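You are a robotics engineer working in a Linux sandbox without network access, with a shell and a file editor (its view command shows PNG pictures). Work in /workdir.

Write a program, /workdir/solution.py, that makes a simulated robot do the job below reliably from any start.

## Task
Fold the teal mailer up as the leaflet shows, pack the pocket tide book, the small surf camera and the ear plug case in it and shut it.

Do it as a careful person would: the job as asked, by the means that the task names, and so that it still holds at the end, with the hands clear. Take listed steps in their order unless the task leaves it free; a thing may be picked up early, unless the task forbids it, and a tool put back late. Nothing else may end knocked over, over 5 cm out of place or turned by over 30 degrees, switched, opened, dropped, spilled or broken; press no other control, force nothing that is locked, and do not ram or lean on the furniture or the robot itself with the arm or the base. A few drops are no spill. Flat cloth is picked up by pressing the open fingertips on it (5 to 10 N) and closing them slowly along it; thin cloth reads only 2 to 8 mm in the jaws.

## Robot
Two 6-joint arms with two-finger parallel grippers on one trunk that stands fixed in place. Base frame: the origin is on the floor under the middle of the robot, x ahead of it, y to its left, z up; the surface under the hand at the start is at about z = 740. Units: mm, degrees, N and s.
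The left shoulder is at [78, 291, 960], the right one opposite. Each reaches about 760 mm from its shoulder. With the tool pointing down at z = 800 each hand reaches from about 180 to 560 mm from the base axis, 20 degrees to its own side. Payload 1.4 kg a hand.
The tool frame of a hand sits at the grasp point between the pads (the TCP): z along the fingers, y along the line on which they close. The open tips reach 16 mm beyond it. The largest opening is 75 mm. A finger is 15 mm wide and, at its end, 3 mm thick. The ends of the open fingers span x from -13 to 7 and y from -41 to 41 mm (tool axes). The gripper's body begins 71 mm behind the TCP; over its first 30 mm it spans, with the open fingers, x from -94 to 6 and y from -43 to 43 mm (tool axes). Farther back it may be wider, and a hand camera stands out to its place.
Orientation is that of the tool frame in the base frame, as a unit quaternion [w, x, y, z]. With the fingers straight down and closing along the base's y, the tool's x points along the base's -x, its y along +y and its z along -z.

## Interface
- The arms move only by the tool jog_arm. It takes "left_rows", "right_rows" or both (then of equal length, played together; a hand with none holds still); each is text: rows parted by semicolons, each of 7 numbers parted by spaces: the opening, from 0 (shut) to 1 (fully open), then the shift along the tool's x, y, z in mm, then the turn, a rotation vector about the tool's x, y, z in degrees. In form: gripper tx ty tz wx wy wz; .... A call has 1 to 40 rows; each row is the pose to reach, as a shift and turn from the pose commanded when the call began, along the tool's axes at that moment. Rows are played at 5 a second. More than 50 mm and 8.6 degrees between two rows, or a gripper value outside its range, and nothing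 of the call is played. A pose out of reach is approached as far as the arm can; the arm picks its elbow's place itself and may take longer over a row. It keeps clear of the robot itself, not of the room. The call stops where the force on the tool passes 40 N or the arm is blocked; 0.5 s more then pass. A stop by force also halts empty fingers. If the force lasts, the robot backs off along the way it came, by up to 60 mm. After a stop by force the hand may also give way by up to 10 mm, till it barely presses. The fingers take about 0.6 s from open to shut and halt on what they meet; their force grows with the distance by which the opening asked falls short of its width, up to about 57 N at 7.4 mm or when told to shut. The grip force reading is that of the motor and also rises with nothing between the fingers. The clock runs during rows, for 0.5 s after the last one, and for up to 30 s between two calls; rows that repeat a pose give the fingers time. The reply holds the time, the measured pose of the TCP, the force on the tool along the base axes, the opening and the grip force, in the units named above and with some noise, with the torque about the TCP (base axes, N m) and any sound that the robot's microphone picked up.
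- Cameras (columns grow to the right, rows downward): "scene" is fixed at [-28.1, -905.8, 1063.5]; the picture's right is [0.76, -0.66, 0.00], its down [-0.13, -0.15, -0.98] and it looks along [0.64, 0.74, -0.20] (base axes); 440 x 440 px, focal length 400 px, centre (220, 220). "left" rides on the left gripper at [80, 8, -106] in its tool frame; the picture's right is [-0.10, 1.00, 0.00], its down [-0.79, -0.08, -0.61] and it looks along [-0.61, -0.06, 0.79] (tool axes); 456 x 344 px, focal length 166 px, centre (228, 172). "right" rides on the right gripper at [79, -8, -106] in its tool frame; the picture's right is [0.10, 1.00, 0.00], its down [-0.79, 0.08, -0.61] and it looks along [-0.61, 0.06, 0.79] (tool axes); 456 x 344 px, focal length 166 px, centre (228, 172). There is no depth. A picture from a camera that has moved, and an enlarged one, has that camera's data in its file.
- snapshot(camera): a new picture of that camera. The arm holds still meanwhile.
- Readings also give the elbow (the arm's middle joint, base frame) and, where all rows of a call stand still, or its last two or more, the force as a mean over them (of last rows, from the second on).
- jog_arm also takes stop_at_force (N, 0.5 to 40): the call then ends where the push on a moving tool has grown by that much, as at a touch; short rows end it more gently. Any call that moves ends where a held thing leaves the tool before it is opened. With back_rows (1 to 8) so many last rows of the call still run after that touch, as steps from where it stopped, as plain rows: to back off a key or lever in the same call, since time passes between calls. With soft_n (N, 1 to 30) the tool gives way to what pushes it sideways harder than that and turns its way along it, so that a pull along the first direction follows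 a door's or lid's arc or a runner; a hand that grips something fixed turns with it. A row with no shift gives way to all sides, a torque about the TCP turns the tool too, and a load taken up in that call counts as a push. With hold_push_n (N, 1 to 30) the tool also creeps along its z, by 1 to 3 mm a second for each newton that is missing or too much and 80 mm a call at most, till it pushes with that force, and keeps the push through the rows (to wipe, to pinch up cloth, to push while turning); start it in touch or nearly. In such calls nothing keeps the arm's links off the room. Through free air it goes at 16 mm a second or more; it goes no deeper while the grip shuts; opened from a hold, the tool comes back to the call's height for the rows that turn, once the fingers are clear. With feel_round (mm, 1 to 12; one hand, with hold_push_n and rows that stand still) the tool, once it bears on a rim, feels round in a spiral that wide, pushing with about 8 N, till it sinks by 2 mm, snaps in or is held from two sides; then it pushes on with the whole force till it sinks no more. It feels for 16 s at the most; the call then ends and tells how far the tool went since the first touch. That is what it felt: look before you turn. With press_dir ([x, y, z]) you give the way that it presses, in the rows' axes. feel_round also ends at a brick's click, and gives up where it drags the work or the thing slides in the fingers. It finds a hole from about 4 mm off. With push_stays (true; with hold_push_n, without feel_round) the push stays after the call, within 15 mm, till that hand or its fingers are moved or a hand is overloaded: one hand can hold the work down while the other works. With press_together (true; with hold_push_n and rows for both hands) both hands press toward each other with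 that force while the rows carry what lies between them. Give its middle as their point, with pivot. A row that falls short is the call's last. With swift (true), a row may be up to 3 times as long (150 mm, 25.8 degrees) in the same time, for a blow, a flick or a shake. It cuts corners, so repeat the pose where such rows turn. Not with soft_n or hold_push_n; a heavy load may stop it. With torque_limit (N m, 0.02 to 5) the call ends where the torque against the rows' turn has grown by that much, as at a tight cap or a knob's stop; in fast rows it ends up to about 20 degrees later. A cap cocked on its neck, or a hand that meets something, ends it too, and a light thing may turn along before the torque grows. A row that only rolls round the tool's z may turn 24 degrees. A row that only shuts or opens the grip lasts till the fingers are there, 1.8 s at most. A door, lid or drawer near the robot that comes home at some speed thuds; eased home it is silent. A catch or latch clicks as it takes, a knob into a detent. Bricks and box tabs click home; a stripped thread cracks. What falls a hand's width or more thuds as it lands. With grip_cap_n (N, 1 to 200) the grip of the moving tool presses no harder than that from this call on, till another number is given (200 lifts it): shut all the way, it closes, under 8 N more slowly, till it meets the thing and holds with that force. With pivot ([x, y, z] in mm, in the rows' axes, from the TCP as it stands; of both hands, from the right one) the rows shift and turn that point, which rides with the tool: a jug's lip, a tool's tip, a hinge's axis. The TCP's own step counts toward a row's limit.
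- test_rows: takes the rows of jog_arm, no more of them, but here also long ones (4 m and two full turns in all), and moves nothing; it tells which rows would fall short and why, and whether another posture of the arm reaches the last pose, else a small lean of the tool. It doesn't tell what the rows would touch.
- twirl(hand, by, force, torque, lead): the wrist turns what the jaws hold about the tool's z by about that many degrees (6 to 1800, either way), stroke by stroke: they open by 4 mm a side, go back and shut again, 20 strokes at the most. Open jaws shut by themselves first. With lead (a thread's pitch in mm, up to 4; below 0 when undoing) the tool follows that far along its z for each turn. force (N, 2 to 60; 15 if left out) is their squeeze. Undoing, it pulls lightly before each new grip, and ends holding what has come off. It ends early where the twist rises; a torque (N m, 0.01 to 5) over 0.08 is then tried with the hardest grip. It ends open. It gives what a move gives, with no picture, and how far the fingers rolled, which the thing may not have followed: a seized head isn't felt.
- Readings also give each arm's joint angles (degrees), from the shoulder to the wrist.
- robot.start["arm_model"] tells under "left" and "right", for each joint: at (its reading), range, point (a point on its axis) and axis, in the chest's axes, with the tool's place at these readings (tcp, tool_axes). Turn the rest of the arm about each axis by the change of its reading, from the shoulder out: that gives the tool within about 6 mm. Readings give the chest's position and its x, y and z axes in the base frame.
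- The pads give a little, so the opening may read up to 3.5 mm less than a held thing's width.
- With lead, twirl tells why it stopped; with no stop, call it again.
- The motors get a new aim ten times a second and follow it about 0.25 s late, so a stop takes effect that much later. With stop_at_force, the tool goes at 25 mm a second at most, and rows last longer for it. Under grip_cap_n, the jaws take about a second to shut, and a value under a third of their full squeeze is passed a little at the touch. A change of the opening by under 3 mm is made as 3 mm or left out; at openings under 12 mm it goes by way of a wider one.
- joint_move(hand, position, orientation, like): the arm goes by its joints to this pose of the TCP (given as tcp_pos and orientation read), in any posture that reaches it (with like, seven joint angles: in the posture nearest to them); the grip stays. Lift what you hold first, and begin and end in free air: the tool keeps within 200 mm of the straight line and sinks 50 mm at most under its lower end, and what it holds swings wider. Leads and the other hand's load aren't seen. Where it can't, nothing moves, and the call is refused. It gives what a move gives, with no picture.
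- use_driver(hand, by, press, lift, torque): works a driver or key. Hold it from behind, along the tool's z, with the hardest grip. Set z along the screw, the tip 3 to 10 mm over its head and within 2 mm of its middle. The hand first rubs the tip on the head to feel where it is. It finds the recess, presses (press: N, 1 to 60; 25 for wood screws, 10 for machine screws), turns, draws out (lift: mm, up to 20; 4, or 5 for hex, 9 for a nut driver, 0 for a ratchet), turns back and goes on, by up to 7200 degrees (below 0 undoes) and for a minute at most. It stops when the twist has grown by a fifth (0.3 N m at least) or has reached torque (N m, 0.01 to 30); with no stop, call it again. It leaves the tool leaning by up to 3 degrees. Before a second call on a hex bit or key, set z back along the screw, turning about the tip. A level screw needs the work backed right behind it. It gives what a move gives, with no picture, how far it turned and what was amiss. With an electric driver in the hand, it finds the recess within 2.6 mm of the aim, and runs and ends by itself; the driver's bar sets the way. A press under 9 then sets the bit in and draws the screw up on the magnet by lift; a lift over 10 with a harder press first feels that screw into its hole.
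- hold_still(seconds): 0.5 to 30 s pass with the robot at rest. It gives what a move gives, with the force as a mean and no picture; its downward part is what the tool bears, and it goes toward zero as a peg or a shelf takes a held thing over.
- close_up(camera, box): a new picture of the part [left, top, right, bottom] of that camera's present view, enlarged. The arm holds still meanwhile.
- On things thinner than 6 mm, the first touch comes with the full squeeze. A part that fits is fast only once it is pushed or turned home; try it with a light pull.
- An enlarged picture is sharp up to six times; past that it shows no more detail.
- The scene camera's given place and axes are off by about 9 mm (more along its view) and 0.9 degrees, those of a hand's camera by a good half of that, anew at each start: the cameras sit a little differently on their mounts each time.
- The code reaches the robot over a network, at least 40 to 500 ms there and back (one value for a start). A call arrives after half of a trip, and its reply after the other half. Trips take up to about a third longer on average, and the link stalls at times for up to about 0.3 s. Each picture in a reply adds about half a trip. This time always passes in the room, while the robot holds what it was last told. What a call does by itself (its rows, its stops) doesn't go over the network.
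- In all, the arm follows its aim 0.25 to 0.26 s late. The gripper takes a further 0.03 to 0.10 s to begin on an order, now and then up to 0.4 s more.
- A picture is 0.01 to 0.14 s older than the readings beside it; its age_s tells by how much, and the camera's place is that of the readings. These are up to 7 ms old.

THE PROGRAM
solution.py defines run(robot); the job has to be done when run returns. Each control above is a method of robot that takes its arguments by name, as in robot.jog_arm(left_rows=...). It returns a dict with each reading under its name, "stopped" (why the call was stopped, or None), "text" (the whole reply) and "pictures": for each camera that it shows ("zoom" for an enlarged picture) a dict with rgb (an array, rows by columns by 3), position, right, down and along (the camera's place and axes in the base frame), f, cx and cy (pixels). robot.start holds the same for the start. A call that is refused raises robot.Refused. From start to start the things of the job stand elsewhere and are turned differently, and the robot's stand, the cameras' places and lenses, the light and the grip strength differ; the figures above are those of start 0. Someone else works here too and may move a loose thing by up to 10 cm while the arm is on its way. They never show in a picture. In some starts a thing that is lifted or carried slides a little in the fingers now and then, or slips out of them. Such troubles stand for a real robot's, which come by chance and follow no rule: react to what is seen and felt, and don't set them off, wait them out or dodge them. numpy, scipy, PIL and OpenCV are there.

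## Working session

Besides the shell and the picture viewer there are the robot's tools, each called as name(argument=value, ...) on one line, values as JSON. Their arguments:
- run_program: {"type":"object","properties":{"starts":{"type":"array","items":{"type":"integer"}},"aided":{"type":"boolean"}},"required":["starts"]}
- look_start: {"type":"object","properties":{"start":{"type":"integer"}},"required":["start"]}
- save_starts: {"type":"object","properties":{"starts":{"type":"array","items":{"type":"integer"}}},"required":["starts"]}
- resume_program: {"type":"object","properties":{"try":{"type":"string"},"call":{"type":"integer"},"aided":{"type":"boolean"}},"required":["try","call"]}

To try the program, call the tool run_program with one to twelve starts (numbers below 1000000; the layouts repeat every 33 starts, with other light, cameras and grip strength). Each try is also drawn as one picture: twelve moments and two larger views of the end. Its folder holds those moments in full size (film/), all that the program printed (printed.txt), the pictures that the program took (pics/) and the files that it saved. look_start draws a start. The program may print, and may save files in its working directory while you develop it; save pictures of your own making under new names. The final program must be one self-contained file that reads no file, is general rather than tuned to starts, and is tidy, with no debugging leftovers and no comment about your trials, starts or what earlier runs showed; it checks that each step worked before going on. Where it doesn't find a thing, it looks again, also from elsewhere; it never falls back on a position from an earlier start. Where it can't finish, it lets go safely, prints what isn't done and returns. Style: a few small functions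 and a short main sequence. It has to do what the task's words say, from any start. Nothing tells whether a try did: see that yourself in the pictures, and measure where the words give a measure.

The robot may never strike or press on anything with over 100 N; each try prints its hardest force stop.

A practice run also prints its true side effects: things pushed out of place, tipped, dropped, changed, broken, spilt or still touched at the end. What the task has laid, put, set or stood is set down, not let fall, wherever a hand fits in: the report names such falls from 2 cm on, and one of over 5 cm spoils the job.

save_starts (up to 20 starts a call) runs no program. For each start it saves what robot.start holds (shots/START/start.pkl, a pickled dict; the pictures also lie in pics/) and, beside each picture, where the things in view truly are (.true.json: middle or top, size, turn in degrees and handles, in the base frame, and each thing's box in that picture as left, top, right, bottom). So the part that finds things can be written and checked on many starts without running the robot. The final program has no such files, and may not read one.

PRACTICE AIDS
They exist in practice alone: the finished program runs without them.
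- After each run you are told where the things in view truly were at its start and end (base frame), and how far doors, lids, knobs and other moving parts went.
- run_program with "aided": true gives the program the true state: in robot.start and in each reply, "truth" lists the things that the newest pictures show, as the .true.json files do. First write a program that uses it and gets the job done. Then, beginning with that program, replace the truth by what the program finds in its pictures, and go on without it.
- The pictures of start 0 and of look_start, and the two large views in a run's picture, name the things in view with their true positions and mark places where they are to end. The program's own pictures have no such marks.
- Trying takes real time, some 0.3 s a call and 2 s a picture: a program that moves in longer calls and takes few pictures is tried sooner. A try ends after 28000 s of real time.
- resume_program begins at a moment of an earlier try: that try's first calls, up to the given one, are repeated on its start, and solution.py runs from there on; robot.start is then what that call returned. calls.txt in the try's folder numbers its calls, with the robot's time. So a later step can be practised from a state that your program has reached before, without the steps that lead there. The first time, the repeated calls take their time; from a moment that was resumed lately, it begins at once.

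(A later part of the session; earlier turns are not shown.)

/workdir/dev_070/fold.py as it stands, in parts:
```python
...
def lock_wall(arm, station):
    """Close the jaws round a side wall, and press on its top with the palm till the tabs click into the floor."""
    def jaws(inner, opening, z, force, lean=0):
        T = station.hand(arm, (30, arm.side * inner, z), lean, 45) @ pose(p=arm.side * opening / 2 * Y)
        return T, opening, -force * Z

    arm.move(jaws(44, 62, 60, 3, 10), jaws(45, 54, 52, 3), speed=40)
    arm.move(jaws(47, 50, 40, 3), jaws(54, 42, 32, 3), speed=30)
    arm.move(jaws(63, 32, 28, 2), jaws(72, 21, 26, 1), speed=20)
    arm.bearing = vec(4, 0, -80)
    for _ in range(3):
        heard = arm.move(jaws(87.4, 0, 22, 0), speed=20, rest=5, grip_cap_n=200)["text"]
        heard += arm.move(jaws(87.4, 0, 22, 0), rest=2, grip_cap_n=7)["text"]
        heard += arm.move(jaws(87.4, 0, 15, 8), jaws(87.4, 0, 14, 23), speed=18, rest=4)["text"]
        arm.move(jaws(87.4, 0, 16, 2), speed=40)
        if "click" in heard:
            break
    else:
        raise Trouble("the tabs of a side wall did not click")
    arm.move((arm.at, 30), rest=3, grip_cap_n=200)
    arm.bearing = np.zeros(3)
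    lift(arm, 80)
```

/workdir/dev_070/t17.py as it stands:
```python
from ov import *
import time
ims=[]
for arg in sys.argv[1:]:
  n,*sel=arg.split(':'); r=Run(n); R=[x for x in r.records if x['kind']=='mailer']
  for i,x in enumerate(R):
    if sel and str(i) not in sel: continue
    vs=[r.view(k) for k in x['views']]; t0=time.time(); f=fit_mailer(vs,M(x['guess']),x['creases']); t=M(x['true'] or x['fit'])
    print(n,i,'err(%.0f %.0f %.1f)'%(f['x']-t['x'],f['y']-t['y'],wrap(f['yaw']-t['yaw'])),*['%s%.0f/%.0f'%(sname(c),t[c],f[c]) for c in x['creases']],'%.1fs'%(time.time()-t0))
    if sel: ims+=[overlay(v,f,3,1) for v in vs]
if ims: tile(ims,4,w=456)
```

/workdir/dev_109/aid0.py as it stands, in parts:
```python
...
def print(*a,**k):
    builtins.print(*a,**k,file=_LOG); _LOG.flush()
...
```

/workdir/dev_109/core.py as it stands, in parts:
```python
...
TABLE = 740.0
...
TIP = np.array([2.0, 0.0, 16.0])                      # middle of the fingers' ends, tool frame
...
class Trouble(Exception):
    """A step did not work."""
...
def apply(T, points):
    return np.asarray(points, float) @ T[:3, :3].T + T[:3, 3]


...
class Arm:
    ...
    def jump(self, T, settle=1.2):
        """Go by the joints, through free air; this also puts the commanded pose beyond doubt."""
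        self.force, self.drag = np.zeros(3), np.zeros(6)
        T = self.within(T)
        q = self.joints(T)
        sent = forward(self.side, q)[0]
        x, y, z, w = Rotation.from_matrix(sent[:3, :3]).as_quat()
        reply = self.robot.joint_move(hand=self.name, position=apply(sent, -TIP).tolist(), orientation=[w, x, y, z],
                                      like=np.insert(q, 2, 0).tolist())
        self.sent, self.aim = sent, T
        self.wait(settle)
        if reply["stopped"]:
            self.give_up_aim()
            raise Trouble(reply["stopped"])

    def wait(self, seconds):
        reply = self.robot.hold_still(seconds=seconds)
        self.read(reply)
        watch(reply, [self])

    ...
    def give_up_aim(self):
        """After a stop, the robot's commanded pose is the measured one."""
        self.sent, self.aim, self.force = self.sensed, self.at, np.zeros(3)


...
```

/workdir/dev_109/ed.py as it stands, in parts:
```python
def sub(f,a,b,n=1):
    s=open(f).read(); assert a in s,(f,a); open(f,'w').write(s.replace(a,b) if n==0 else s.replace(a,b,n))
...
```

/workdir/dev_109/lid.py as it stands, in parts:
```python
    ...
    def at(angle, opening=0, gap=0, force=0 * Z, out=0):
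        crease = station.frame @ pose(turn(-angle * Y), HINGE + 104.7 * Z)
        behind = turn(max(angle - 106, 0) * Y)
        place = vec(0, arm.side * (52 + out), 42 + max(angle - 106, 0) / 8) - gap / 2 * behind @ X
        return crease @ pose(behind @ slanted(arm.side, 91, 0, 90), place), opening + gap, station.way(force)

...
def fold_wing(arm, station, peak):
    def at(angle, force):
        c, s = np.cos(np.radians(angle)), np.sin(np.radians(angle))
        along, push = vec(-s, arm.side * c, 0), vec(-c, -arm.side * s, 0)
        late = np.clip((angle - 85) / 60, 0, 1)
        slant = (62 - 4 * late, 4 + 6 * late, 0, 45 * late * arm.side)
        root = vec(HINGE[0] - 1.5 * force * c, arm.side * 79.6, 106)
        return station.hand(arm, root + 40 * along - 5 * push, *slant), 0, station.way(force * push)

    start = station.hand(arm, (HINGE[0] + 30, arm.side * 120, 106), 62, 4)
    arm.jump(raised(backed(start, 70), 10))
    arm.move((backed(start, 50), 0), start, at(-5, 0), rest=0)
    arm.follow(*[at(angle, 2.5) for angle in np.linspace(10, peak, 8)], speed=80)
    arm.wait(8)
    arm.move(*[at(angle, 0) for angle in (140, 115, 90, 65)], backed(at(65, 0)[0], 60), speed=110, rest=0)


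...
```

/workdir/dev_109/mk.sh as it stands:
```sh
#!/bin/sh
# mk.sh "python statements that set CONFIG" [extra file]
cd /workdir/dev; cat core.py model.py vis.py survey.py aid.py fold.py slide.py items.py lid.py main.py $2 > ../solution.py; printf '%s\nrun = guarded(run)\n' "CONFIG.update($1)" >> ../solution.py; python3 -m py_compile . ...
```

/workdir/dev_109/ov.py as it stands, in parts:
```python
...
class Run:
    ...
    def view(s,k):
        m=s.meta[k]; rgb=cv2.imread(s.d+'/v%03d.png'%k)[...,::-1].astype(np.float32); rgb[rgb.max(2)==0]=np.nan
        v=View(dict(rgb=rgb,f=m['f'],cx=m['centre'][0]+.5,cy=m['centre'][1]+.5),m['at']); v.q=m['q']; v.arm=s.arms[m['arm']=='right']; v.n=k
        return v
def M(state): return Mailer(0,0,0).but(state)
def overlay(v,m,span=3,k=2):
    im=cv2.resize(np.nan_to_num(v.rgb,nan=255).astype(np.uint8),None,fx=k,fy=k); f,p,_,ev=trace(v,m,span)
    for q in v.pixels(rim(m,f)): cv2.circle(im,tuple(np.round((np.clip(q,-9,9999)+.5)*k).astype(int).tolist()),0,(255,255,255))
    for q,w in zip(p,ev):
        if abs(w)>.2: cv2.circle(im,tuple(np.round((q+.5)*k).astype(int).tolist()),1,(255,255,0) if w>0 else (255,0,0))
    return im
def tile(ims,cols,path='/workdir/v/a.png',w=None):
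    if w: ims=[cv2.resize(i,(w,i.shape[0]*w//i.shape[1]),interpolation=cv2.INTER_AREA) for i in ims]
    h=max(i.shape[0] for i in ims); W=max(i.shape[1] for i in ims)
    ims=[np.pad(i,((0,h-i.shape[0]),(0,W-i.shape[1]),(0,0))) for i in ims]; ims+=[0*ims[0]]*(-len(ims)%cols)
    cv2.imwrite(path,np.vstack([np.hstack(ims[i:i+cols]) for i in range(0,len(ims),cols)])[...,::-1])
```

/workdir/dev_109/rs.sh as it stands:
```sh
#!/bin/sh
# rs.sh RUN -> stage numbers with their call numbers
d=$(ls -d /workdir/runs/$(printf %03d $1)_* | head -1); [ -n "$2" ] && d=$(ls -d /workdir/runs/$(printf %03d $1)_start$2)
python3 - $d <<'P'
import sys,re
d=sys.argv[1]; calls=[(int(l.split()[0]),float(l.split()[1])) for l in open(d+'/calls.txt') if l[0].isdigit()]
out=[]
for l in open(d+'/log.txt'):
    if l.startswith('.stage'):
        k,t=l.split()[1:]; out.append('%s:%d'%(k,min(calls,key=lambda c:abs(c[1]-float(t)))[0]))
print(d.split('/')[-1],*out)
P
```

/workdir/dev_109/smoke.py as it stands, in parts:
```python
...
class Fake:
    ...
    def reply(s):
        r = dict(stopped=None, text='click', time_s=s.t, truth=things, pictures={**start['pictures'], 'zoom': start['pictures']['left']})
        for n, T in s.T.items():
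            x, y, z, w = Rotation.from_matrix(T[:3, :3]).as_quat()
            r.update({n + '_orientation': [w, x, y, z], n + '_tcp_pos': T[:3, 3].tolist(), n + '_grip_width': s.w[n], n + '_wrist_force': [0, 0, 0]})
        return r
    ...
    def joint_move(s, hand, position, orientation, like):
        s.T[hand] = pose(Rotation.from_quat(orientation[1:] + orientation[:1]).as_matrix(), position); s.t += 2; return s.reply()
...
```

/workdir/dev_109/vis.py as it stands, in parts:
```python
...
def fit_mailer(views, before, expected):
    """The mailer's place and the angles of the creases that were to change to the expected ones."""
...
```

```bash
cd /workdir/runs/109_start8; grep -n -B7 TROUBLE log.txt | cut -c1-250 | head -60; cd ../109_start25; sed -n 160,185p log.txt | cut -c1-200
```

```text
89-.t272 l[548.3 193.3 745.5] e[-3.4 -1.4  4. ] F[ 1. -1.  9.] w0
90-  touch left -3.0 4.6
91-.t275 r[351.7 -69.7 789.3] e[-4.7 -0.3  2.8] F[-3. -2.  0.] w0
92-.t276 r[351.9 -69.4 751.8] e[-4.5 -0.1  0.3] F[0. 1. 2.] w0
93-.t278 r[351.9 -69.5 745.6] e[-4.4 -0.2  4.1] F[-2. -1.  9.] w0
94-  touch right -3.0 5.5
95-.t288 l[374.3 195.7 747.2] e[0. 0. 0.] F[-1.  0.  0.] w0 r[521.4 -82.9 750.3] e[0. 0. 0.] F[-0.  0. -0.] w0 M(460 40 -37 t0) |stopped in row 40 (right hand): the force on the tool passed its limit at 40 N (the readings are from after the stop); th
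96:TROUBLE bring_blank stopped in row 40 (right hand): the force on the tool passed its limit at 40 N (the readings are from after the stop); the commanded pose is now the measured one
--
468-  located book [  0.9 518.2 561.3   0.4]
469-  err [3.3 2. ] -0
470-.t1225 l[497.  558.8 799.9] e[-1.8 -2.3 -8.3] F[ 4.  1. -1.] w75
471-.t1226 l[512.5 561.8 764.4] e[-2.2  0.6 -2.3] F[-7. -3.  1.] w75
472-.t1229 l[517.1 560.4 745. ] e[-2.9 -0.9  0.8] F[-4. -1.  1.] w75
473-.t1230 l[518.7 560.9 746.5] e[-1.3 -0.4 -0.5] F[-2. -1. -0.] w75
474-.t1233 l[519.9 561.4 748.1] e[-0.1  0.2  1. ] F[-2. -1.  0.] w0
475:TROUBLE facing the book was not between the jaws
--
608-.t1510 r[465.3  35.8 896. ] e[ 0.2 -0.8 -1.5] F[-2. -0.  2.] w2 H[ 2. -1. 14.] li5 tu101
609-.t1511 r[468.4  35.3 883. ] e[-0.1 -1.3 -1. ] F[-2.  1.  5.] w22 H[ 1. -1. 13.] tu106
610-.t1512 r[471.2  35.6 879.3] e[ 0.8 -1.   2.2] F[-2. -1.  5.] w22 H[ 2. -2. 14.] tu112
611-.t1513 r[474.4  35.6 873.2] e[ 0.9 -0.9  2.7] F[-2. -0.  6.] w22 H[ 2. -2. 14.] tu122
612-.t1514 r[478.7  35.7 869.2] e[ 1.  -0.7  4.8] F[-2.  0.  4.] w22 H[ 1. -2. 14.] tu131
613-.t1523 r[478.9  35.7 869. ] e[ 1.2 -0.7  4.6] F[-2.  1.  5.] w22 H[ 2.  0. 14.]
614-.t1527 r[463.5 -72.8 920.2] e[0.6 0.6 2.4] F[ 0. -0.  0.] w36 H[ 2. -0. 16.] ba90 li1
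615:TROUBLE facing it found no way there; nothing moved
.t397 l[ 429.1  130.8 1010. ] e[-0.3  1.   2. ] F[-4.  2. -2.] w0
.t400 l[274.4 380.9 974.7] e[ 4.4  0.9 -0.3] F[2. 0. 2.] w0
.t404 r[ 427.5   58.8 1013.7] e[-2.   2.9  5.7] F[-4. -3. -2.] w75
.t407 r[ 274.4 -382.8  974.9] e[ 4.4 -2.8 -0.1] F[ 2. -0.  1.] w75
 see (483 93 100) err(2 -0 -0)
.t411 l[ 430.5  130.2 1011.1] e[0.7 0.6 3.1] F[-3.  1. -3.] w0
.t414 l[273.6 380.4 974.1] e[ 3.6  0.4 -0.9] F[ 2. -0.  2.] w0
.t417 r[ 427.2   58.8 1012.1] e[-2.6  3.2  4.1] F[-3. -3. -4.] w75
.t421 r[ 274.5 -383.1  974.8] e[ 4.5 -3.1 -0.2] F[ 3. -1.  2.] w75
 see (483 93 100) err(1 -0 -0)
stroke [484.4  92.7 100.3] [405.  135.    4.8]
.t425 l[385.9 226.2 789. ] e[-4.1 -0.8  2.5] F[-3.  0.  0.] w0
.t426 l[387.6 226.9 750.7] e[-2.4 -0.1 -0.8] F[ 1. -1.  1.] w0
.t428 l[387.6 226.  744.8] e[-2.4 -1.1  3.3] F[-2. -0.  9.] w0
  touch left -3.0 4.8
.t431 r[575.7 -39.4 789.6] e[-3.2  2.3  3.1] F[-4. -2. -0.] w75
.t433 r[577.2 -40.  751.3] e[-1.7  1.6 -0.2] F[-5. -2.  2.] w0
.t435 r[576.2 -40.7 747.2] e[-2.6  0.9  5.7] F[-2. -0.  9.] w0
  touch right -3.0 5.0
.t444 l[412.5 272.8 746.4] e[-128.    65.3    4.9] F[-10.   1.   7.] w0 r[367.4  -0.8 747. ] e[ 97.8 -63.3   5.5] F[5. 2. 4.] w0 M(391 124 62 t0)
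.t448 l[504.7 223.1 746.8] e[-35.7  15.6   5.3] F[-1.  4.  6.] w0 r[278.4  68.4 746.7] e[8.9 5.9 5.2] F[-1. -5.  4.] w0 M(384 119 24 t0)
.t451 l[548.1 221.7 782.1] e[ 0.4  5.5 -4.4] F[ 0.  0. -1.] w0 r[263.6  52.7 782.3] e[ 1.4 -1.2 -4.2] F[-0. -0. -2.] w0 M(384 116 22 t0)
.t454 r[ 275.5 -380.8  974.4] e[ 5.5 -0.8 -0.6] F[ 2. -1.  2.] w0
.t457 l[ 353.6  172.5 1005.5] e[ 3.6  0.5 -2.5] F[ 1. -0. -0.] w0
.t460 l[274.3 380.5 974.9] e[ 4.3  0.5 -0.1] F[3. 0. 1.] w0
.t464 r[ 347.3  100.5 1012.3] e[-2.7  2.5  4.3] F[-4. -4. -3.] w0
```

```bash
cd /workdir/runs/; for r in 109_start24 109_start28 109_start27; do echo $r; grep -n -B9 -A1 "not between" $r/log.txt | cut -c1-150; grep -i -E "moved|someone|slid|slip" $r/printed.txt | head; done; ls 109_start24 | grep -v -E "^v[0-9]|stage"
```

```text
109_start24
410-.t1002 l[273.5 382.  974.2] e[ 3.5  2.  -0.8] F[2. 1. 0.] w75
411-.t1005 l[445.4 558.7 835.2] e[ 1.2 -0.7  1.2] F[-1. -1.  0.] w75
412-  located case [  1.2 446.  562.3  51.2]
413-  err [1.2 4.7] -51
414-.t1008 l[424.9 546.1 797.5] e[-1.2 -2.7 -6.9] F[ 2.  1. -1.] w75
415-.t1009 l[441.  557.  763.5] e[-1.6 -3.  -2.5] F[-2. -3.  2.] w75
416-.t1012 l[447.1 561.8 743.7] e[-1.1 -2.  -0.9] F[-2. -2.  4.] w75
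417-.t1013 l[448.8 564.7 746.3] e[ 0.7  0.9 -0.3] F[1. 0. 0.] w75
418-.t1016 l[449.1 564.9 746.4] e[ 1.   1.1 -0.2] F[-1. -0.  0.] w0
419:TROUBLE facing the case was not between the jaws
420-AGAIN packing the case
109_start28
380-.t940 l[270.1 378.8 974.2] e[ 0.1 -1.2 -0.8] F[2. 0. 2.] w75
381-.t943 l[345.2 557.4 836.3] e[ 0.9 -1.9  2.3] F[-2. -4. -0.] w75
382-  located book [  0.6 343.4 559.9 180.3]
383-  err [5.2 3.5] -0
384-.t946 l[322.9 557.7 803.1] e[-1.1 -2.2 -5. ] F[ 2.  3. -1.] w75
385-.t947 l[339.1 558.5 768.1] e[-0.8 -1.4  1.4] F[-2. -0.  4.] w75
386-.t950 l[356.4 573.9 764.6] e[11.2 13.9 20.4] F[-5. -5. 12.] w75
387-.t952 l[345.4 560.7 766.4] e[ 0.2  0.7 -0.2] F[-1.  0. -2.] w75
388-.t954 l[344.7 560.3 768.5] e[-0.5  0.3  1.8] F[ 0.  2. -1.] w0
389:TROUBLE facing the book was not between the jaws
390-AGAIN packing the book
109_start27
69-.t213 l[271.4 381.1 974.3] e[ 1.4  1.1 -0.7] F[2. 1. 1.] w75
70-.t217 l[525.3 390.1 840.9] e[3.3 1.3 6.9] F[-0.  0. -0.] w75
71-  located case [  0.5 525.1 391.   40.8]
72-  err [ 2.1 -0.6] 84
73-.t219 l[526.8 390.9 823.2] e[2.7 0.1 9.2] F[-1.  0.  2.] w75
74-.t220 l[525.2 391.2 768.8] e[1.1 0.4 0.8] F[-5. -1.  1.] w75
75-.t223 l[521.9 390.7 749.3] e[-2.1 -0.1  5.3] F[0. 1. 4.] w75
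76-.t224 l[522.2 390.8 752.3] e[-1.9 -0.   1. ] F[ 2.  0. -2.] w75
77-.t227 l[524.4 391.3 753.8] e[0.3 0.4 2.4] F[ 3.  0. -0.] w0
78:TROUBLE set_aside the case was not between the jaws
79-AGAIN setting the case aside
calls.txt
data.pkl
film
film.png
log.txt
pics
printed.txt
solution.py
things.pkl
```

```bash
cd /workdir/runs/; for r in 109_start28 109_start26 109_start24; do echo $r; awk '/OK folding the tuck/{f=1} /OK folding the lid.s right/{f=0} f' $r/log.txt | grep -E "^.t[0-9]+ r|see|AGAIN" | grep -v -E " 97[0-9]\.| 10[0-9][0-9]\." | sed -E 's/ H\[[^]]*\]//; s/ +/ /g' | cut -c1-130; done
```

```text
109_start28
.t1252 r[528.7 -93.5 890.8] e[ 0.7 -1. 2. ] F[-4. 1. -0.] w36
.t1254 r[506.9 -29.7 837.5] e[-3.3 0.5 -8.5] F[ 9. 0. -3.] w0
.t1255 r[484.7 -28.2 838.9] e[-11.3 3.1 -7.1] F[ 8. 0. -2.] w0
.t1256 r[477.4 -26.3 842.2] e[-4.8 1.9 -3.8] F[ 5. 0. -1.] w0 Rw2
.t1257 r[474.6 -24.5 841.9] e[ 3.7 -4.3 -4.1] F[ 5. -2. -3.] w0 Rw5
.t1258 r[474.1 -17. 845.2] e[10.6 -8.6 -0.8] F[ 4. -5. -2.] w0 M(464 85 -87 t2) Rw12
.t1259 r[459.4 17.6 854.5] e[-1.6 11.9 8.5] F[ 3. 0. -1.] w0 M(466 87 -86 t2) Rw1
.t1261 r[470.8 24. 856.3] e[ 7. 3.7 10.3] F[ 3. 1. -2.] w0 Rw2
.t1262 r[479.2 30.2 852.2] e[ 7.8 -3.1 6.2] F[ 1. 0. -1.] w0
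.t1264 r[492. 38.3 852.6] e[ 9. -4.9 6.6] F[-2. -2. 2.] w0
.t1272 r[492.2 38.8 852.7] e[ 9.2 -4.4 6.7] F[-2. -2. 2.] w0 M(464 86 -87 t1)
.t1276 r[463.6 -65.9 872.3] e[-0.4 0. -1.8] F[-2. 1. -3.] w0
 see (446 88 -87) err(1 -1 -0) li-1/1 tu72/69 Rw2/3
AGAIN folding the lid's right wing
.t1309 r[535.5 -90.4 886. ] e[-2. -1.1 -2.8] F[-4. 1. -1.] w0
.t1311 r[514.5 -29. 836.6] e[-2.7 -1.3 -9.4] F[ 7. 1. -3.] w0
.t1312 r[491.4 -27.8 838.1] e[-11.7 1.6 -7.9] F[ 5. 1. -1.] w0 Rw5
.t1313 r[484.9 -24.6 841.8] e[-3.8 2. -4.2] F[ 5. -1. -1.] w0
.t1314 r[480.2 -22.8 841.8] e[ 3.3 -4.1 -4.2] F[ 5. -2. -2.] w0 Rw10
.t1315 r[480.1 -15.7 844.6] e[10.9 -9.3 -1.4] F[ 5. -4. -2.] w0 M(466 85 -85 t2) Rw16
.t1316 r[470.5 8.4 850.1] e[3.8 0.1 4.1] F[ 4. -3. -2.] w0 M(470 89 -82 t3) Rw49
.t1318 r[466.9 29.6 852. ] e[-2.9 6.4 6. ] F[ 0. -1. -4.] w0 Rw73
.t1320 r[478.5 42.2 853.9] e[0.6 5.6 7.9] F[ 1. -0. -2.] w0 li-10 Rw83
.t1321 r[491. 47.3 853.3] e[0.8 0.9 7.3] F[-6. -4. 2.] w0 li-16 Rw89
.t1330 r[491.3 47.6 853.2] e[1.1 1.2 7.2] F[-5. -2. 2.] w0 M(472 91 -81 t2)
.t1333 r[472.5 -65.9 872. ] e[ 0. -0.7 -2.1] F[-2. 1. -2.] w0 M(470 91 -82 t1) Rw42
 see (450 92 -83) err(0 -2 -0) li-4/-2 tu72/68 Rw42/39
AGAIN folding the lid's right wing
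 see (431 94 -90) err(-1 -1 0)
.t1396 r[508.9 -88.4 889.3] e[-2.7 -0.5 0.5] F[-4. -1. -1.] w0
.t1397 r[491.3 -25.3 839.7] e[-2.8 0.2 -6.3] F[ 6. -1. -3.] w0
.t1399 r[466. -23.3 839.3] e[-13.9 3.2 -6.7] F[ 2. 1. -1.] w0
.t1400 r[459.9 -19.2 846.7] e[-5.4 3.7 0.7] F[ 4. -1. -1.] w0 Rw47
.t1401 r[452.6 -12.8 846.6] e[-1. 1.1 0.6] F[ 2. -1. -3.] w0 Rw57
.t1402 r[451.1 -1.3 847.1] e[ 4.5 -0.7 1.1] F[ 4. -0. -2.] w0 Rw73
.t1403 r[456.5 11.7 849.7] e[11. -3. 3.7] F[ 2. -1. -1.] w0 Rw90
.t1404 r[457.9 26.7 849.1] e[ 7.7 -3.3 3.1] F[ 2. -1. -3.] w0 Rw115
.t1406 r[465.2 39.5 849.3] e[ 5.1 -3.3 3.3] F[ 1. 0. -2.] w0 Rw137
.t1407 r[479.2 46.5 849.4] e[ 5.4 -4.8 3.4] F[-4. -3. 1.] w0 li-9 Rw157
.t1416 r[479.7 47.2 849.8] e[ 5.9 -4.1 3.8] F[-4. -2. 1.] w0 M(451 90 -88 t0)
.t1420 r[446.7 -62.9 870.5] e[-1.1 -2. -3.6] F[-4. 1. -2.] w0 Rw85
 see (433 92 -88) err(0 0 -0) li-5/-3 tu72/69 Rw85/83
109_start26
.t1110 r[523.2 -85.7 886.6] e[-3.8 -0.8 -2.2] F[-4. 0. -1.] w36
.t1112 r[508.5 -23. 839.5] e[-2.6 -1. -6.5] F[ 6. -0. -2.] w0
.t1113 r[491.3 -20.7 841.7] e[-5.6 2. -4.3] F[ 5. -0. -1.] w0 Rw18
.t1114 r[485.1 -19.3 847.2] e[ 1.9 -0.1 1.2] F[ 5. 0. -1.] w0 Rw22
.t1115 r[480.2 -11.6 849.8] e[ 8.1 -0.6 3.8] F[ 6. -2. -0.] w0 Rw27
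.t1116 r[478.9 -3.5 848.7] e[13.8 -4.7 2.7] F[ 7. -3. -0.] w0 Rw37
.t1117 r[479.3 4.8 845.9] e[ 16.3 -10.5 -0.1] F[ 7. -4. -1.] w0 Rw54
.t1118 r[489. 17.4 853.9] e[ 22.7 -12.3 7.9] F[ 7. -6. -1.] w0 li10 Rw31
.t1120 r[498.6 24.8 858.2] e[ 24.3 -17.7 12.2] F[ 5. -7. 1.] w0 M(454 108 -88 t2) li8 Rw53
.t1121 r[510.1 33.2 859.3] e[ 24.1 -18.9 13.3] F[ -1. -10. 2.] w0 M(458 113 -85 t3) li4 Rw66
.t1130 r[509.8 34. 859.1] e[ 23.8 -18.1 13.1] F[-0. -8. 3.] w0
.t1134 r[463.2 -56.6 873.6] e[-0.7 -0.2 -0.5] F[-1. 1. -0.] w0 M(450 110 -90 t0) ba91 Rw37
 see (449 100 -91) err(0 -1 -0) li0/4 tu77/73 Rw37/36
AGAIN folding the lid's right wing
.t1166 r[522.5 -85.2 886.4] e[-4.1 -1. -2.4] F[-4. 0. 0.] w0
.t1167 r[508. -22.3 840.7] e[-2.9 -1. -5.3] F[ 8. 0. -2.] w0
.t1169 r[484.1 -19.3 840.5] e[-12.6 2.6 -5.5] F[ 3. 0. -2.] w0
.t1170 r[478.7 -14.2 847.7] e[-3.9 4. 1.7] F[ 5. -1. -1.] w0
.t1170 r[474.7 -9.2 847.7] e[3.3 0.1 1.7] F[ 4. -0. -2.] w0 Rw48
.t1172 r[474.2 0.3 847.1] e[ 9.7 -3.1 1.1] F[ 5. -2. -1.] w0 Rw62
.t1173 r[471. 12.7 843.5] e[ 7.9 -5.5 -2.5] F[ 4. -3. -2.] w0 Rw90
.t1174 r[465.7 34. 845.2] e[-1.6 1. -0.8] F[ 2. -1. -2.] w0 li-2 Rw122
.t1176 r[477.8 47.7 850.4] e[1.4 2. 4.4] F[ 2. 0. -2.] w0 li-4 Rw148
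.t1177 r[494.2 53.8 851.8] e[ 4.8 -0.8 5.8] F[-3. -3. 1.] w0 li-6 Rw172
.t1186 r[494.5 54.5 852. ] e[ 5.1 -0.1 6. ] F[-3. -2. 1.] w0
.t1189 r[461.2 -56.4 873.3] e[-2.4 -0.9 -0.8] F[ 6. 1. -2.] w0 ba88 Rw103
 see (448 98 -91) err(0 -2 0) li-1/-0 tu77/74 Rw103/103
109_start24
.t1293 r[515.2 -95.4 888.3] e[-3.6 -0.8 -0.5] F[-3. 1. -0.] w36
.t1295 r[504.1 -31.5 838.1] e[-1.1 -0.3 -7.9] F[ 5. 0. -2.] w0
.t1296 r[487. -31.8 842.2] e[-4.1 -0.4 -3.8] F[ 6. 0. -1.] w0 Rw12
.t1298 r[478.3 -27.8 847.5] e[ 0.8 -0.5 1.5] F[ 6. -1. -1.] w0 Rw22
.t1298 r[471.4 -19.1 848.6] e[ 4.7 -0.5 2.6] F[ 8. -1. -2.] w0 Rw39
.t1300 r[462.5 -6.1 845.9] e[ 2.3 0.2 -0.1] F[ 4. -1. -2.] w0 Rw69
.t1301 r[455.2 10.2 844.5] e[-3.4 2.2 -1.5] F[ 3. -1. -1.] w0 Rw96
.t1302 r[463.5 23.6 847.2] e[1.1 1.3 1.2] F[ 3. -1. -1.] w0 Rw117
.t1304 r[473.6 32.6 848.9] e[ 2.8 -2.2 2.9] F[ 1. -1. -2.] w0 Rw135
.t1305 r[486.9 42.5 848.3] e[ 3.9 -1.4 2.3] F[-3. -2. 1.] w0 li-5 Rw157
.t1314 r[487.3 42.9 848.6] e[ 4.3 -1. 2.6] F[-3. -1. 2.] w0
.t1318 r[455.1 -63.1 873.6] e[-1.8 0.6 -0.5] F[-2. 2. 0.] w0 Rw94
 see (447 88 -93) err(-0 0 0) li-1/0 tu83/81 Rw94/94
```

```bash
cd /workdir/dev; cat ed.py; python3 - <<'E'
from ed import *
sub('lid.py',"arm.side * 79.6, 106)","arm.side * 79.6, 116 - angle / 20)")
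sub('lid.py',"arm.side * 120, 106), 62, 4)","arm.side * 120, 116), 62, 4)")
sub('core.py','''        reply = self.robot.joint_move(hand=self.name, position=apply(sent, -TIP).tolist(), orientation=[w, x, y, z],
                                      like=np.insert(q, 2, 0).tolist())
        self.sent, self.aim = sent, T
        self.wait(settle)
        if reply["stopped"]:
            self.give_up_aim()
            raise Trouble(reply["stopped"])
''','''        for _ in range(3):
            stop = self.robot.joint_move(hand=self.name, position=apply(sent, -TIP).tolist(), orientation=[w, x, y, z],
                                         like=np.insert(q, 2, 0).tolist())["stopped"]
            self.sent, self.aim = sent, T
            self.wait(settle)
            if not stop:
                return
            self.give_up_aim()
            if q[2] > 60 or self.at[2, 3] < TABLE + 70:     # else it was the friction of a stretched arm, read as a force
                break
        raise Trouble(stop)
''')
E
./rs.sh 109 28; ./rs.sh 109 26; ./rs.sh 109 25; ./mk.sh 'resume=("109_start28",19)'
```

```text
def sub(f,a,b,n=1):
    s=open(f).read(); assert a in s,(f,a); open(f,'w').write(s.replace(a,b) if n==0 else s.replace(a,b,n))
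def fn(f,name,new):
    """replace a top-level function (or a method when name starts with spaces)"""
    import re
    s=open(f).read(); ind=len(name)-len(name.lstrip()); a=s.index('\n'+' '*ind+'def '+name.strip()+'(')+1
    m=re.search(r'\n\n+(?= {0,%d}\S)'%ind,s[a:]); b=a+m.start() if m else len(s.rstrip('\n'))
    open(f,'w').write(s[:a]+new.strip('\n')+s[b:] if new.strip() else s[:a]+s[b:].lstrip('\n'))
109_start28 1:102 2:121 3:121 4:138 5:193 6:222 7:255 8:284 9:302 10:359 11:414 12:442 13:472 14:508 15:545 16:646 17:681 18:718 19:749 20:866 21:901
109_start26 1:102 2:102 3:121 4:138 5:170 6:199 7:232 8:261 9:279 10:336 11:391 12:419 13:449 14:490 15:526 16:561 17:596 18:633 19:664 20:730 21:765
109_start25 1:102 2:121 3:138 4:155 5:348 6:377 7:410 8:439 9:457 10:560 11:615 12:643 13:673 14:709 15:746 16:781 17:816 18:853 19:884 20:917 21:952
```

resume_program(try="109_start28", call=749, aided=true)

```text
start 28: the program ran to its end; ended at 1530 s after 173 calls; force stops 0; side effects: none; picture: runs/110_start28/film.png
truly, at the start (base frame, mm): teal mailer middle [271.0, 6.0, 741.0], turned -79.0 degrees; pocket tide book middle [408.0, 387.0, 748.0], turned 61.0 degrees; teal mailer inside top [275.0, 7.0, 743.0], turned -79.0 degrees; small surf camera middle [339.0, -356.0, 752.0], turned 13.0 degrees; ear plug case middle [426.0, 255.0, 749.0], turned -28.0 degrees; teal mailer right outer wall middle [294.0, -114.0, 741.0], turned to -0.0 degrees (shut 90.0, open 0.0); teal mailer left back ear middle [333.0, 131.0, 741.0], turned to 0.0 degrees (shut 90.0, open 0.0); teal mailer left lid wing middle [418.0, 139.0, 741.0], turned to 0.0 degrees (shut 90.0, open 0.0); teal mailer right front ear middle [209.0, -119.0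, 741.0], turned to -0.0 degrees (shut 90.0, open 0.0); teal mailer right wall top middle [300.0, -148.0, 741.0], turned to 0.0 degrees (shut 90.0, open 0.0); teal mailer front wall middle [187.0, -10.0, 741.0], turned to -0.0 degrees (shut 90.0, open 0.0); teal mailer right back ear middle [374.0, -87.0, 741.0], turned to 0.0 degrees (shut 90.0, open 0.0); teal mailer back wall middle [355.0, 22.0, 741.0], turned to -0.0 degrees (shut 90.0, open 0.0); teal mailer left wall top middle [241.0, 161.0, 741.0], turned to 0.0 degrees (shut 90.0, open 0.0); teal mailer left inner wall middle [235.0, 194.0, 741.0], turned to 0.0 degrees (shut 90.0, open 0.0); teal mailer left outer wall middle [248.0, 127.0, 741.0], turned to -0.0 degrees (shut 90.0, open 0.0)
truly, at the end (base frame, mm): teal mailer middle [457.0, 89.0, 741.0], turned -85.0 degrees; pocket tide book middle [461.0, 50.0, 751.0], turned 8.0 degrees; teal mailer inside top [461.0, 89.0, 743.0], turned -85.0 degrees; ear plug case middle [475.0, 119.0, 752.0], turned -53.0 degrees; teal mailer left wall top middle [449.0, 176.0, 805.0], turned to 84.5 degrees (shut 90.0, open 0.0); teal mailer left outer wall middle [449.0, 179.0, 773.0], turned to 89.6 degrees (shut 90.0, open 0.0); teal mailer left inner wall middle [449.0, 172.0, 774.0], turned to 94.8 degrees (shut 90.0, open 0.0); teal mailer left lid wing middle [451.0, 166.0, 780.0], turned to 95.7 degrees (shut 90.0, open 0.0); teal mailer left back ear middle [479.0, 179.0, 771.0], turned to 89.5 degrees (shut 90.0, open 0.0); teal mailer tuck flap middle [406.0, 84.0, 774.0], turned to 89.6 degrees (shut 90.0, open 0.0); teal mailer front wall middle [403.0, 84.0, 773.0], turned to 89.3 degrees (shut 90.0, open 0.0); teal mailer lid middle [457.0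, 89.0, 803.0], turned to 90.0 degrees (shut 90.0, open 0.0); teal mailer back wall middle [510.0, 94.0, 773.0], turned to 91.1 degrees (shut 90.0, open 0.0); leaflet middle [678.0, -479.0, 873.0], turned -85.0 degrees
truly, parts that move: teal mailer right outer wall turns from 90 (shut) to 0 (open) degrees: -0 at the start, -0 to 90.4 on the way, 89.6 at the end; teal mailer left back ear turns from 90 (shut) to 0 (open) degrees: 0 at the start, -52 to 166.3 on the way, 89.5 at the end; teal mailer left lid wing turns from 90 (shut) to 0 (open) degrees: 0 at the start, 0 to 162 on the way, 95.7 at the end; teal mailer right front ear turns from 90 (shut) to 0 (open) degrees: -0 at the start, -6.3 to 152.2 on the way, 89.5 at the end; teal mailer right wall top turns from 90 (shut) to 0 (open) degrees: 0 at the start, 0 to 99.3 on the way, 89.9 at the end; teal mailer front wall turns from 90 (shut) to 0 (open) degrees: -0 at the start, -0 to 139.2 on the way, 89.3 at the end; teal mailer right back ear turns from 90 (shut) to 0 (open) degrees: 0 at the start, -52 to 159.6 on the way, 89.5 at the end; teal mailer back wall turns from 90 (shut) to 0 (open) degrees: -0 at the start, -0.2 to 153.1 on the way, 91.1 at the end
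```

```bash
cd /workdir/runs/; r=110_start28; grep -E "^.t[0-9]+ [rl]|see|AGAIN|OK|TROU" $r/log.txt | grep -v -E " 97[0-9]\.| 10[0-9][0-9]\." | sed -E 's/ H\[[^]]*\]//; s/ +/ /g' | cut -c1-130
```

```text
.t1241 l[416.6 173.5 852.9] e[ 1.5 -1. 3.9] F[1. 1. 2.] w34
.t1242 l[414. 175.8 821.9] e[-1.2 1.2 -2.1] F[-1. -1. 3.] w34
.t1245 l[421.3 171.9 786.4] e[ 6.1 -2.7 7.4] F[0. 0. 4.] w9(9.0 g58) M(461 82 -89 t1)
.t1247 l[416.2 171.5 780.6] e[ 1. -3.1 1.6] F[ 0. 1. 17.] w9(9.0 g58)
.t1250 r[525.1 -93.4 899.6] e[-2.9 -0.9 0.8] F[-4. 0. -1.] w36
.t1252 r[507.1 -30.4 848.9] e[-3.1 -0.2 -7.3] F[ 7. 1. -3.] w0
.t1253 r[493.6 -30.2 853.5] e[-2.4 1.1 -2. ] F[ 5. -1. -0.] w0 Rw12
.t1254 r[483.8 -27.2 856.5] e[1.6 0.9 2. ] F[ 6. -1. -0.] w0 Rw20
.t1255 r[475.1 -19.9 854.7] e[4.2 0.3 1.3] F[ 6. -1. -1.] w0 Rw35
.t1256 r[465. -8.3 851.3] e[ 1.5 0.1 -1.1] F[ 5. -2. -1.] w0 Rw67
.t1257 r[455.6 7.5 848.4] e[-5.5 1.8 -3. ] F[ 4. -1. -2.] w0 Rw94
.t1259 r[465. 19.8 849.8] e[ 1.2 -0.5 -0.5] F[ 2. -0. -1.] w0 Rw113
.t1260 r[474.2 31.1 850.7] e[ 2.8 -2.3 1.5] F[ 2. -1. -1.] w0 Rw134
.t1261 r[487.2 38.7 849.1] e[ 4.2 -4.6 0.9] F[-6. -4. 1.] w0 M(462 84 -88 t1) li-5 Rw148
.t1270 r[487.2 39.5 849.6] e[ 4.3 -3.8 1.4] F[-4. -3. 1.] w0
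.t1274 r[464. -65.4 880.6] e[-0. 0.5 -0.3] F[-3. 2. -2.] w0 Rw88
.t1278 l[421.1 173.2 786.4] e[ 5.9 -1.3 7.4] F[-1. 1. 4.] w9(8.6 g58)
.t1279 l[421.9 173.9 787.7] e[ 6.8 -0.6 8.7] F[-0. 1. 0.] w34 |left hand out of reach, approached as far as the arm can: row 1 (ro
.t1280 l[412.7 177.3 850.2] e[-2.4 2.8 1.2] F[ 1. -0. -4.] w34
.t1284 l[389.8 124.9 998.7] e[ 0.1 0.3 -9.3] F[-3. 0. -3.] w34
 see (445 86 -88) err(1 -1 0) li-1/0 tu72/69 Rw87/84
AGAIN folding the lid's right wing
.t1298 l[415. 169.3 853.7] e[ 1.8 -2.1 4.7] F[-0. 1. 3.] w34
.t1299 l[411.3 171.8 820.6] e[-2. 0.3 -3.4] F[-0. 1. 4.] w34
.t1302 l[420.9 169. 786.1] e[ 7.7 -2.5 7.1] F[-0. 1. 6.] w9(9.0 g58) M(463 81 -87 t1)
.t1304 l[415.4 168.4 780.1] e[ 2.1 -3. 1.1] F[ 3. 0. 14.] w9(9.0 g58)
.t1307 r[534.1 -92.7 899.4] e[-0.4 -0.9 0.6] F[-3. 0. -0.] w0
.t1309 r[512.1 -31. 847.5] e[-2.7 -0.9 -8.8] F[ 8. 0. -2.] w0
.t1310 r[489.4 -29.6 847.6] e[-11.2 2.1 -7.9] F[ 4. 0. -1.] w0
.t1311 r[481.8 -24.7 854.9] e[-4.5 4.1 0.5] F[ 5. -0. -1.] w0
.t1312 r[473.4 -17.1 856.2] e[-1.1 3.6 2.8] F[ 5. 0. -1.] w0
.t1313 r[469.3 -7.6 854.5] e[2.4 0.9 2.2] F[ 3. -1. -1.] w0
.t1314 r[472.5 5.4 853. ] e[ 8. -0.8 1.9] F[ 4. 0. -2.] w0 Rw92
.t1316 r[476. 18.1 853.3] e[ 8.3 -3.2 3.2] F[ 4. 0. -2.] w0 Rw114
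.t1318 r[483.1 29.7 851.5] e[ 7.1 -4.8 2.4] F[ 2. 1. -1.] w0 Rw140
.t1319 r[492.5 37. 847. ] e[ 4.2 -7.2 -0.9] F[-2. -4. 1.] w0 li-5 Rw152
.t1327 r[493.1 37.7 847.4] e[ 4.8 -6.6 -0.6] F[-4. -2. 2.] w0 M(464 83 -86 t1)
.t1331 r[469. -68.2 879.1] e[-0.7 -0.9 -1.7] F[-3. 0. -2.] w0 Rw90
.t1335 l[420. 170.5 786. ] e[ 6.7 -1. 7. ] F[ 1. -2. 6.] w9(8.6 g58)
.t1336 l[421. 171.1 787.3] e[ 7.7 -0.4 8.3] F[ 0. -0. 1.] w34 |left hand out of reach, approached as far as the arm can: row 1 (ro
.t1338 l[410.7 173.2 850.7] e[-2.5 1.8 1.7] F[ 0. 1. -4.] w34
.t1341 l[390.8 122.7 999.5] e[ 0.3 0.2 -8.5] F[ 0. 0. -2.] w34
 see (447 85 -86) err(-0 -1 0) li-1/0 tu72/69 Rw90/88
OK folding the lid's right wing t1350
.t1356 r[425.6 -0.8 856. ] e[-0. 3.9 7. ] F[0. 1. 1.] w0
.t1357 r[421.8 -5.5 818.8] e[-3.9 -0.8 -5.2] F[-2. -2. 0.] w34
.t1360 r[432.1 1.8 789.6] e[ 6.4 6.5 10.6] F[-0. 1. 5.] w9(9.0 g58) M(462 89 -85 t0)
.t1361 r[428.5 1.4 784.2] e[2.8 6.1 5.2] F[ 0. 1. 16.] w9(9.0 g58)
.t1365 l[511.7 275.3 897.1] e[-0.1 3.2 -1.7] F[-5. -3. -0.] w34
.t1366 l[499.7 207.5 855.8] e[-0.5 -0.8 -0.4] F[ 8. 4. -1.] w0
.t1368 l[482.5 204.8 855.4] e[-3.5 -3.3 -0.1] F[ 6. 2. -2.] w0 Lw11
.t1369 l[474.7 202.4 856.1] e[ 2.2 -1.2 1.6] F[ 7. 3. -1.] w0 Lw16
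.t1370 l[467.5 195.8 856.8] e[5.4 1.2 3.4] F[ 7. 4. -0.] w0 Lw30
.t1371 l[456.9 182.7 852.1] e[ 1. 0.6 -0.3] F[ 3. 4. -0.] w0 Lw74
.t1372 l[448.8 166.3 847.7] e[-6. -1.5 -3.6] F[ 2. 3. -2.] w0 Lw100
.t1373 l[458.6 154.7 848.3] e[-0.4 1.1 -1.9] F[ 3. 2. -1.] w0 Lw119
.t1375 l[468.4 143.3 849.6] e[0.5 2. 0.4] F[ 1. 2. -2.] w0 li-3 Lw137
.t1376 l[481.7 133. 850.3] e[1.4 0.5 2.1] F[ 0. 1. -1.] w0 Lw162
.t1385 l[481.5 132.7 850.7] e[1.3 0.1 2.5] F[-0. 1. -2.] w0
.t1388 l[450.9 239.9 879.2] e[ 0.1 0.5 -1.6] F[-1. -1. 0.] w0 Lw96
.t1392 r[432.1 1.6 789.6] e[ 6.5 6.3 10.6] F[-1. -2. 4.] w9(8.6 g58)
.t1394 r[432.4 0.5 788.9] e[6.7 5.2 9.9] F[-0. -1. 4.] w34
.t1395 r[426.5 -5.1 849. ] e[ 0.9 -0.4 0. ] F[ 1. 1. -4.] w34
 see (445 90 -86) err(0 -2 -0) li-1/0 tu72/70 Lw96/95
OK folding the lid's left wing t1410
.t1416 r[424.7 8.7 853.2] e[-1.2 2. 2.2] F[-4. -0. 1.] w34
.t1417 r[423.8 7.2 819.7] e[-2. 0.5 -1.3] F[0. 0. 2.] w0
.t1419 r[421.5 6.9 807.5] e[-4.4 0.1 -3.5] F[-4. -1. 11.] w0
.t1423 l[489.1 107. 936.8] e[-2.4 0. -2.6] F[ 6. -1. 2.] w56 tu76
.t1426 l[480. 106.2 886. ] e[ 1. 0.3 -2.9] F[-6. 2. -1.] w41 li3 tu126
.t1427 l[460.8 104.4 880.3] e[-4.3 -0.5 -1.5] F[3. 1. 2.] w41 li14 tu123
.t1429 l[446.6 103.1 869.3] e[-1.5 -0.6 -2.7] F[ 5. -2. 2.] w41 li27
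.t1430 l[434.4 102.7 857.8] e[ 0.5 0.1 -0.7] F[ 5. -0. -0.] w41 li38
.t1432 r[429.3 -49.3 857.5] e[-0.7 -0.6 -0.9] F[-4. 2. 0.] w0
.t1434 l[420.3 102.6 841.4] e[-3.8 0.7 -2.5] F[ 3. -1. 2.] w41 M(458 88 -85 t0) li53 tu121
.t1435 l[412.5 102.5 820.8] e[-5. 1.1 -6.8] F[ 2. -0. 3.] w41 li69 tu118
.t1438 r[476.5 -60.3 920.1] e[ 0.5 -0.6 5.1] F[-6. -1. -1.] w0 ba91
.t1443 r[429.8 39.6 834.1] e[-2.2 -2.7 -2.7] F[5. 0. 3.] w0 li72
.t1444 l[410.3 104. 827.8] e[ 2.3 -1.2 3.1] F[ 2. -1. -3.] w50 tu112
.t1446 l[361.3 126. 892.6] e[1. 0.9 0.7] F[ 1. -2. -2.] w50 tu103
.t1449 r[422.9 37.9 805.6] e[-2.2 -3.9 0.6] F[ 1. -2. 13.] w0 li91 tu90
.t1453 r[422.9 37.9 805.6] e[-2.1 -3.9 0.6] F[ 1. -2. 14.] w0
.t1455 r[426.7 40.9 874.1] e[ 1.7 -0.8 -0.9] F[ 1. -0. -2.] w0 li76 tu101
.t1464 l[438.7 279. 946. ] e[-1.1 0.7 -4. ] F[1. 3. 0.] w50
.t1466 l[436.9 278.1 866.3] e[-3. -0.3 -3.7] F[0. 1. 2.] w50
.t1467 l[439.2 277.6 950.3] e[-0.6 -0.8 0.3] F[ 2. 2. -3.] w50
.t1476 r[ 442. -101.6 945.1] e[ 2.2 0. -4.9] F[ 3. 1. -0.] w0
.t1478 r[ 438.7 -102.5 865.6] e[-1.1 -0.9 -4.4] F[-1. 0. 2.] w0
.t1480 r[ 440.4 -101.3 950.1] e[0.6 0.3 0.1] F[-1. 0. -3.] w0
.t1482 r[ 270.6 -378.7 969.7] e[ 0.6 1.3 -5.3] F[ 0. 0. -2.] w0
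 see (440 91 -85) err(2 -1 0) li76/78 tu101/91
AGAIN shutting the lid
.t1490 r[477.4 -57.1 914.2] e[-0.1 0. -0.8] F[-4. 1. -1.] w0
.t1494 r[429. 41.4 832.7] e[ -4.8 -2.5 -10.1] F[ 7. 2. -2.] w0
.t1496 r[420.8 38.9 805.9] e[-2.9 -4. 0.8] F[-3. -3. 13.] w0 li91 tu90
.t1501 r[420.8 39. 805.9] e[-2.9 -3.9 0.8] F[-2. -2. 12.] w0
.t1503 r[425.3 42.5 872.4] e[ 1.6 -0.4 -2.6] F[ 2. 1. -1.] w0
.t1511 l[435.3 280.6 946.7] e[-2. 0.6 -3.3] F[1. 1. 0.] w50
.t1513 l[434.6 280.5 865.3] e[-2.6 0.6 -4.7] F[-0. 0. 1.] w50
.t1515 l[436.2 281.3 948.6] e[-1. 1.3 -1.4] F[ 0. -1. -3.] w50
.t1523 r[438.7 -99.7 945.6] e[ 1.5 0.3 -4.4] F[3. 1. 0.] w0
.t1526 r[436.8 -99.9 867.5] e[-0.5 0.1 -2.5] F[ 0. -1. 2.] w0
.t1527 r[437.4 -99.7 948.3] e[ 0.2 0.3 -1.7] F[-0. -0. -3.] w0
.t1530 r[ 270. -378.6 968.9] e[-0. 1.4 -6.1] F[ 0. 1. -2.] w0
 see (440 91 -85) err(2 -1 0) li90/107 tu90/100
OK shutting the lid t1530
```

```bash
cd /workdir/runs/; grep -H -E " see .*li(6|7|8|9)[0-9]/" 09[3-9]*/log.txt 1*/log.txt | sed -E 's/.log.txt: see//' | awk '{print $1,$5,$6,$7,$8,$9}' | column -c 200; cat ../dev/ov.py ../dev/t17.py
```

```text
"""offline views from a run"""
from off import *
import off, pickle, json, glob, os
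def keep(*a): pass
off.keep=keep
def rundir(n): return sorted(glob.glob('/workdir/runs/%03d_*'%int(n)))[0] if str(n).isdigit() else '/workdir/runs/'+n
class Run:
    def __init__(s,n):
        s.d=rundir(n); s.meta,s.records=pickle.load(open(s.d+'/data.pkl','rb'))
        s.arms=fake()
        if os.path.exists(s.d+'/stage01.pkl'):
            st=pickle.load(open(s.d+'/stage01.pkl','rb')); s.st=st
            for a,c in zip(s.arms,st['cal']): a.errors,a.lens=np.r_[c[0],0,0,0][:18],c[1]
    def view(s,k):
        m=s.meta[k]; rgb=cv2.imread(s.d+'/v%03d.png'%k)[...,::-1].astype(np.float32); rgb[rgb.max(2)==0]=np.nan
        v=View(dict(rgb=rgb,f=m['f'],cx=m['centre'][0]+.5,cy=m['centre'][1]+.5),m['at']); v.q=m['q']; v.arm=s.arms[m['arm']=='right']; v.n=k
        return v
def M(state): return Mailer(0,0,0).but(state)
def overlay(v,m,span=3,k=2):
    im=cv2.resize(np.nan_to_num(v.rgb,nan=255).astype(np.uint8),None,fx=k,fy=k); f,p,_,ev=trace(v,m,span)
    for q in v.pixels(rim(m,f)): cv2.circle(im,tuple(np.round((np.clip(q,-9,9999)+.5)*k).astype(int).tolist()),0,(255,255,255))
    for q,w in zip(p,ev):
        if abs(w)>.2: cv2.circle(im,tuple(np.round((q+.5)*k).astype(int).tolist()),1,(255,255,0) if w>0 else (255,0,0))
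    return im
def tile(ims,cols,path='/workdir/v/a.png',w=None):
    if w: ims=[cv2.resize(i,(w,i.shape[0]*w//i.shape[1]),interpolation=cv2.INTER_AREA) for i in ims]
    h=max(i.shape[0] for i in ims); W=max(i.shape[1] for i in ims)
    ims=[np.pad(i,((0,h-i.shape[0]),(0,W-i.shape[1]),(0,0))) for i in ims]; ims+=[0*ims[0]]*(-len(ims)%cols)
    cv2.imwrite(path,np.vstack([np.hstack(ims[i:i+cols]) for i in range(0,len(ims),cols)])[...,::-1])
from ov import *
import time
from multiprocessing import Pool
def one(a):
    n,i,show=a; r=Run(n); R=[x for x in r.records if x['kind']=='mailer']; x=R[i]
    vs=[r.view(k) for k in x['views']]; t0=time.time(); g=M(x['guess'])
    before=M(x['before']) if 'before' in x else g.but({c:R[i-1]['fit'][c] for c in x['creases']})
    f=fit_mailer(vs,before,{c:g[c] for c in x['creases']}); t=M(x['true'] or x['fit'])
    e=[f['x']-t['x'],f['y']-t['y']]; bad=max(np.abs(e))>5 or any(abs(t[c]-f[c])>7 and t[c]!=0 for c in x['creases'] if c[0] not in('top','inner')) or any(f[c]>8 and t[c]<2 for c in x['creases'])
    return (bad or show,' '.join([n,str(i),'err(%.0f %.0f %.1f)'%(*e,wrap(f['yaw']-t['yaw'])),*['%s%.0f/%.0f'%(sname(c),t[c],f[c]) for c in x['creases']],'%.1fs'%(time.time()-t0)]),[overlay(v,f,3,1) for v in vs] if show else [])
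jobs=[]
for arg in sys.argv[1:]:
    n,*sel=arg.split(':'); R=[x for x in Run(n).records if x['kind']=='mailer']
    jobs+=[(n,i,bool(sel)) for i in range(len(R)) if not sel or str(i) in sel]
out=Pool(2).map(one,jobs); print(*[s for b,s,_ in out if b],len(out),sep='\n'); ims=[i for o in out for i in o[2]]
if ims: tile(ims,4,w=400)bash: column: command not found
```

```bash
cd /workdir/runs/; grep -H -E " see .*li(5|6|7|8|9)[0-9]/" 09[3-9]*/log.txt 1*/log.txt | sed -E 's/.log.txt: see \([^)]*\)//' | tr '\n' ';'
```

```text
094_start49 err(1 -1 -0) li91/106 tu88/81;095_start52 err(-0 2 0) li91/101 tu90/127;096_start38 err(-2 -1 0) li51/52 tu70/70;097_start38 err(-2 -0 -0) li91/107 tu88/82;098_start38 err(-1 -1 -0) li51/53 tu70/71;098_start38 err(-0 -0 -0) li53/56 tu66/64;105_start11 err(1 -4 -1) li75/107 tu101/86;105_start17 err(0 1 -1) li76/79 tu101/93;105_start17 err(1 0 -1) li76/78 tu100/92;105_start17 err(0 -1 -1) li77/79 tu100/92;105_start17 err(0 -1 -1) li77/79 tu100/92;105_start17 err(0 -2 -0) li76/79 tu101/91;105_start20 err(1 -0 0) li66/69 tu105/97;105_start20 err(1 0 -0) li91/107 tu88/88;105_start6 err(1 2 -0) li73/74 tu102/96;105_start6 err(1 3 -0) li76/77 tu100/95;105_start6 err(1 2 -0) li77/80 tu100/91;105_start6 err(0 2 1) li77/80 tu100/89;106_start21 err(0 1 0) li91/108 tu88/82;108_start9 err(2 0 -1) li91/106 tu88/86;109_start13 err(-0 5 0) li91/107 tu88/86;109_start23 err(-1 1 -0) li91/116 tu89/82;109_start24 err(1 3 -0) li91/107 tu88/86;109_start25 err(-1 1 -0) li91/104 tu88/89;109_start26 err(-0 -1 -0) li74/75 tu101/97;109_start26 err(-1 -1 -0) li91/107 tu88/89;109_start27 err(-0 -2 -0) li91/106 tu88/85;109_start28 err(3 -1 0) li77/78 tu100/89;109_start28 err(2 -1 -0) li90/107 tu90/79;109_start8 err(-0 -1 0) li91/107 tu88/87;110_start28 err(2 -1 0) li76/78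 tu101/91;110_start28 err(2 -1 0) li90/107 tu90/100;
```

```bash
cd /workdir/dev; cat > t28.py <<'E'
from ov import *
ims=[]
for n,i in (('105_start11',-1),('109_start28',-2),('109_start28',-1)):
    r=Run(n); R=[x for x in r.records if x['kind']=='mailer']; x=R[i]
    vs=[r.view(k) for k in x['views']]; g=M(x['guess'])
    f=fit_mailer(vs,M(x['before']),{c:g[c] for c in x['creases']})
    print(n,x['true']['lid'],{k:round(v) for k,v in f.state.items() if k in('lid','tuck',('wing',1),('wing',-1),'front','back')})
    ims+=[overlay(v,f,3,1) for v in vs]
tile(ims,4,w=400)
E
python3 t28.py
```

```text
105_start11 75.4 {'front': 89, 'back': 89, 'lid': 107, 'tuck': 88, ('wing', 1): 90, ('wing', -1): 95}
109_start28 76.6 {'front': 89, 'back': 88, 'lid': 78, 'tuck': 89, ('wing', 1): 83, ('wing', -1): 90}
109_start28 90.1 {'front': 89, 'back': 88, 'lid': 107, 'tuck': 79, ('wing', 1): 83, ('wing', -1): 90}
```

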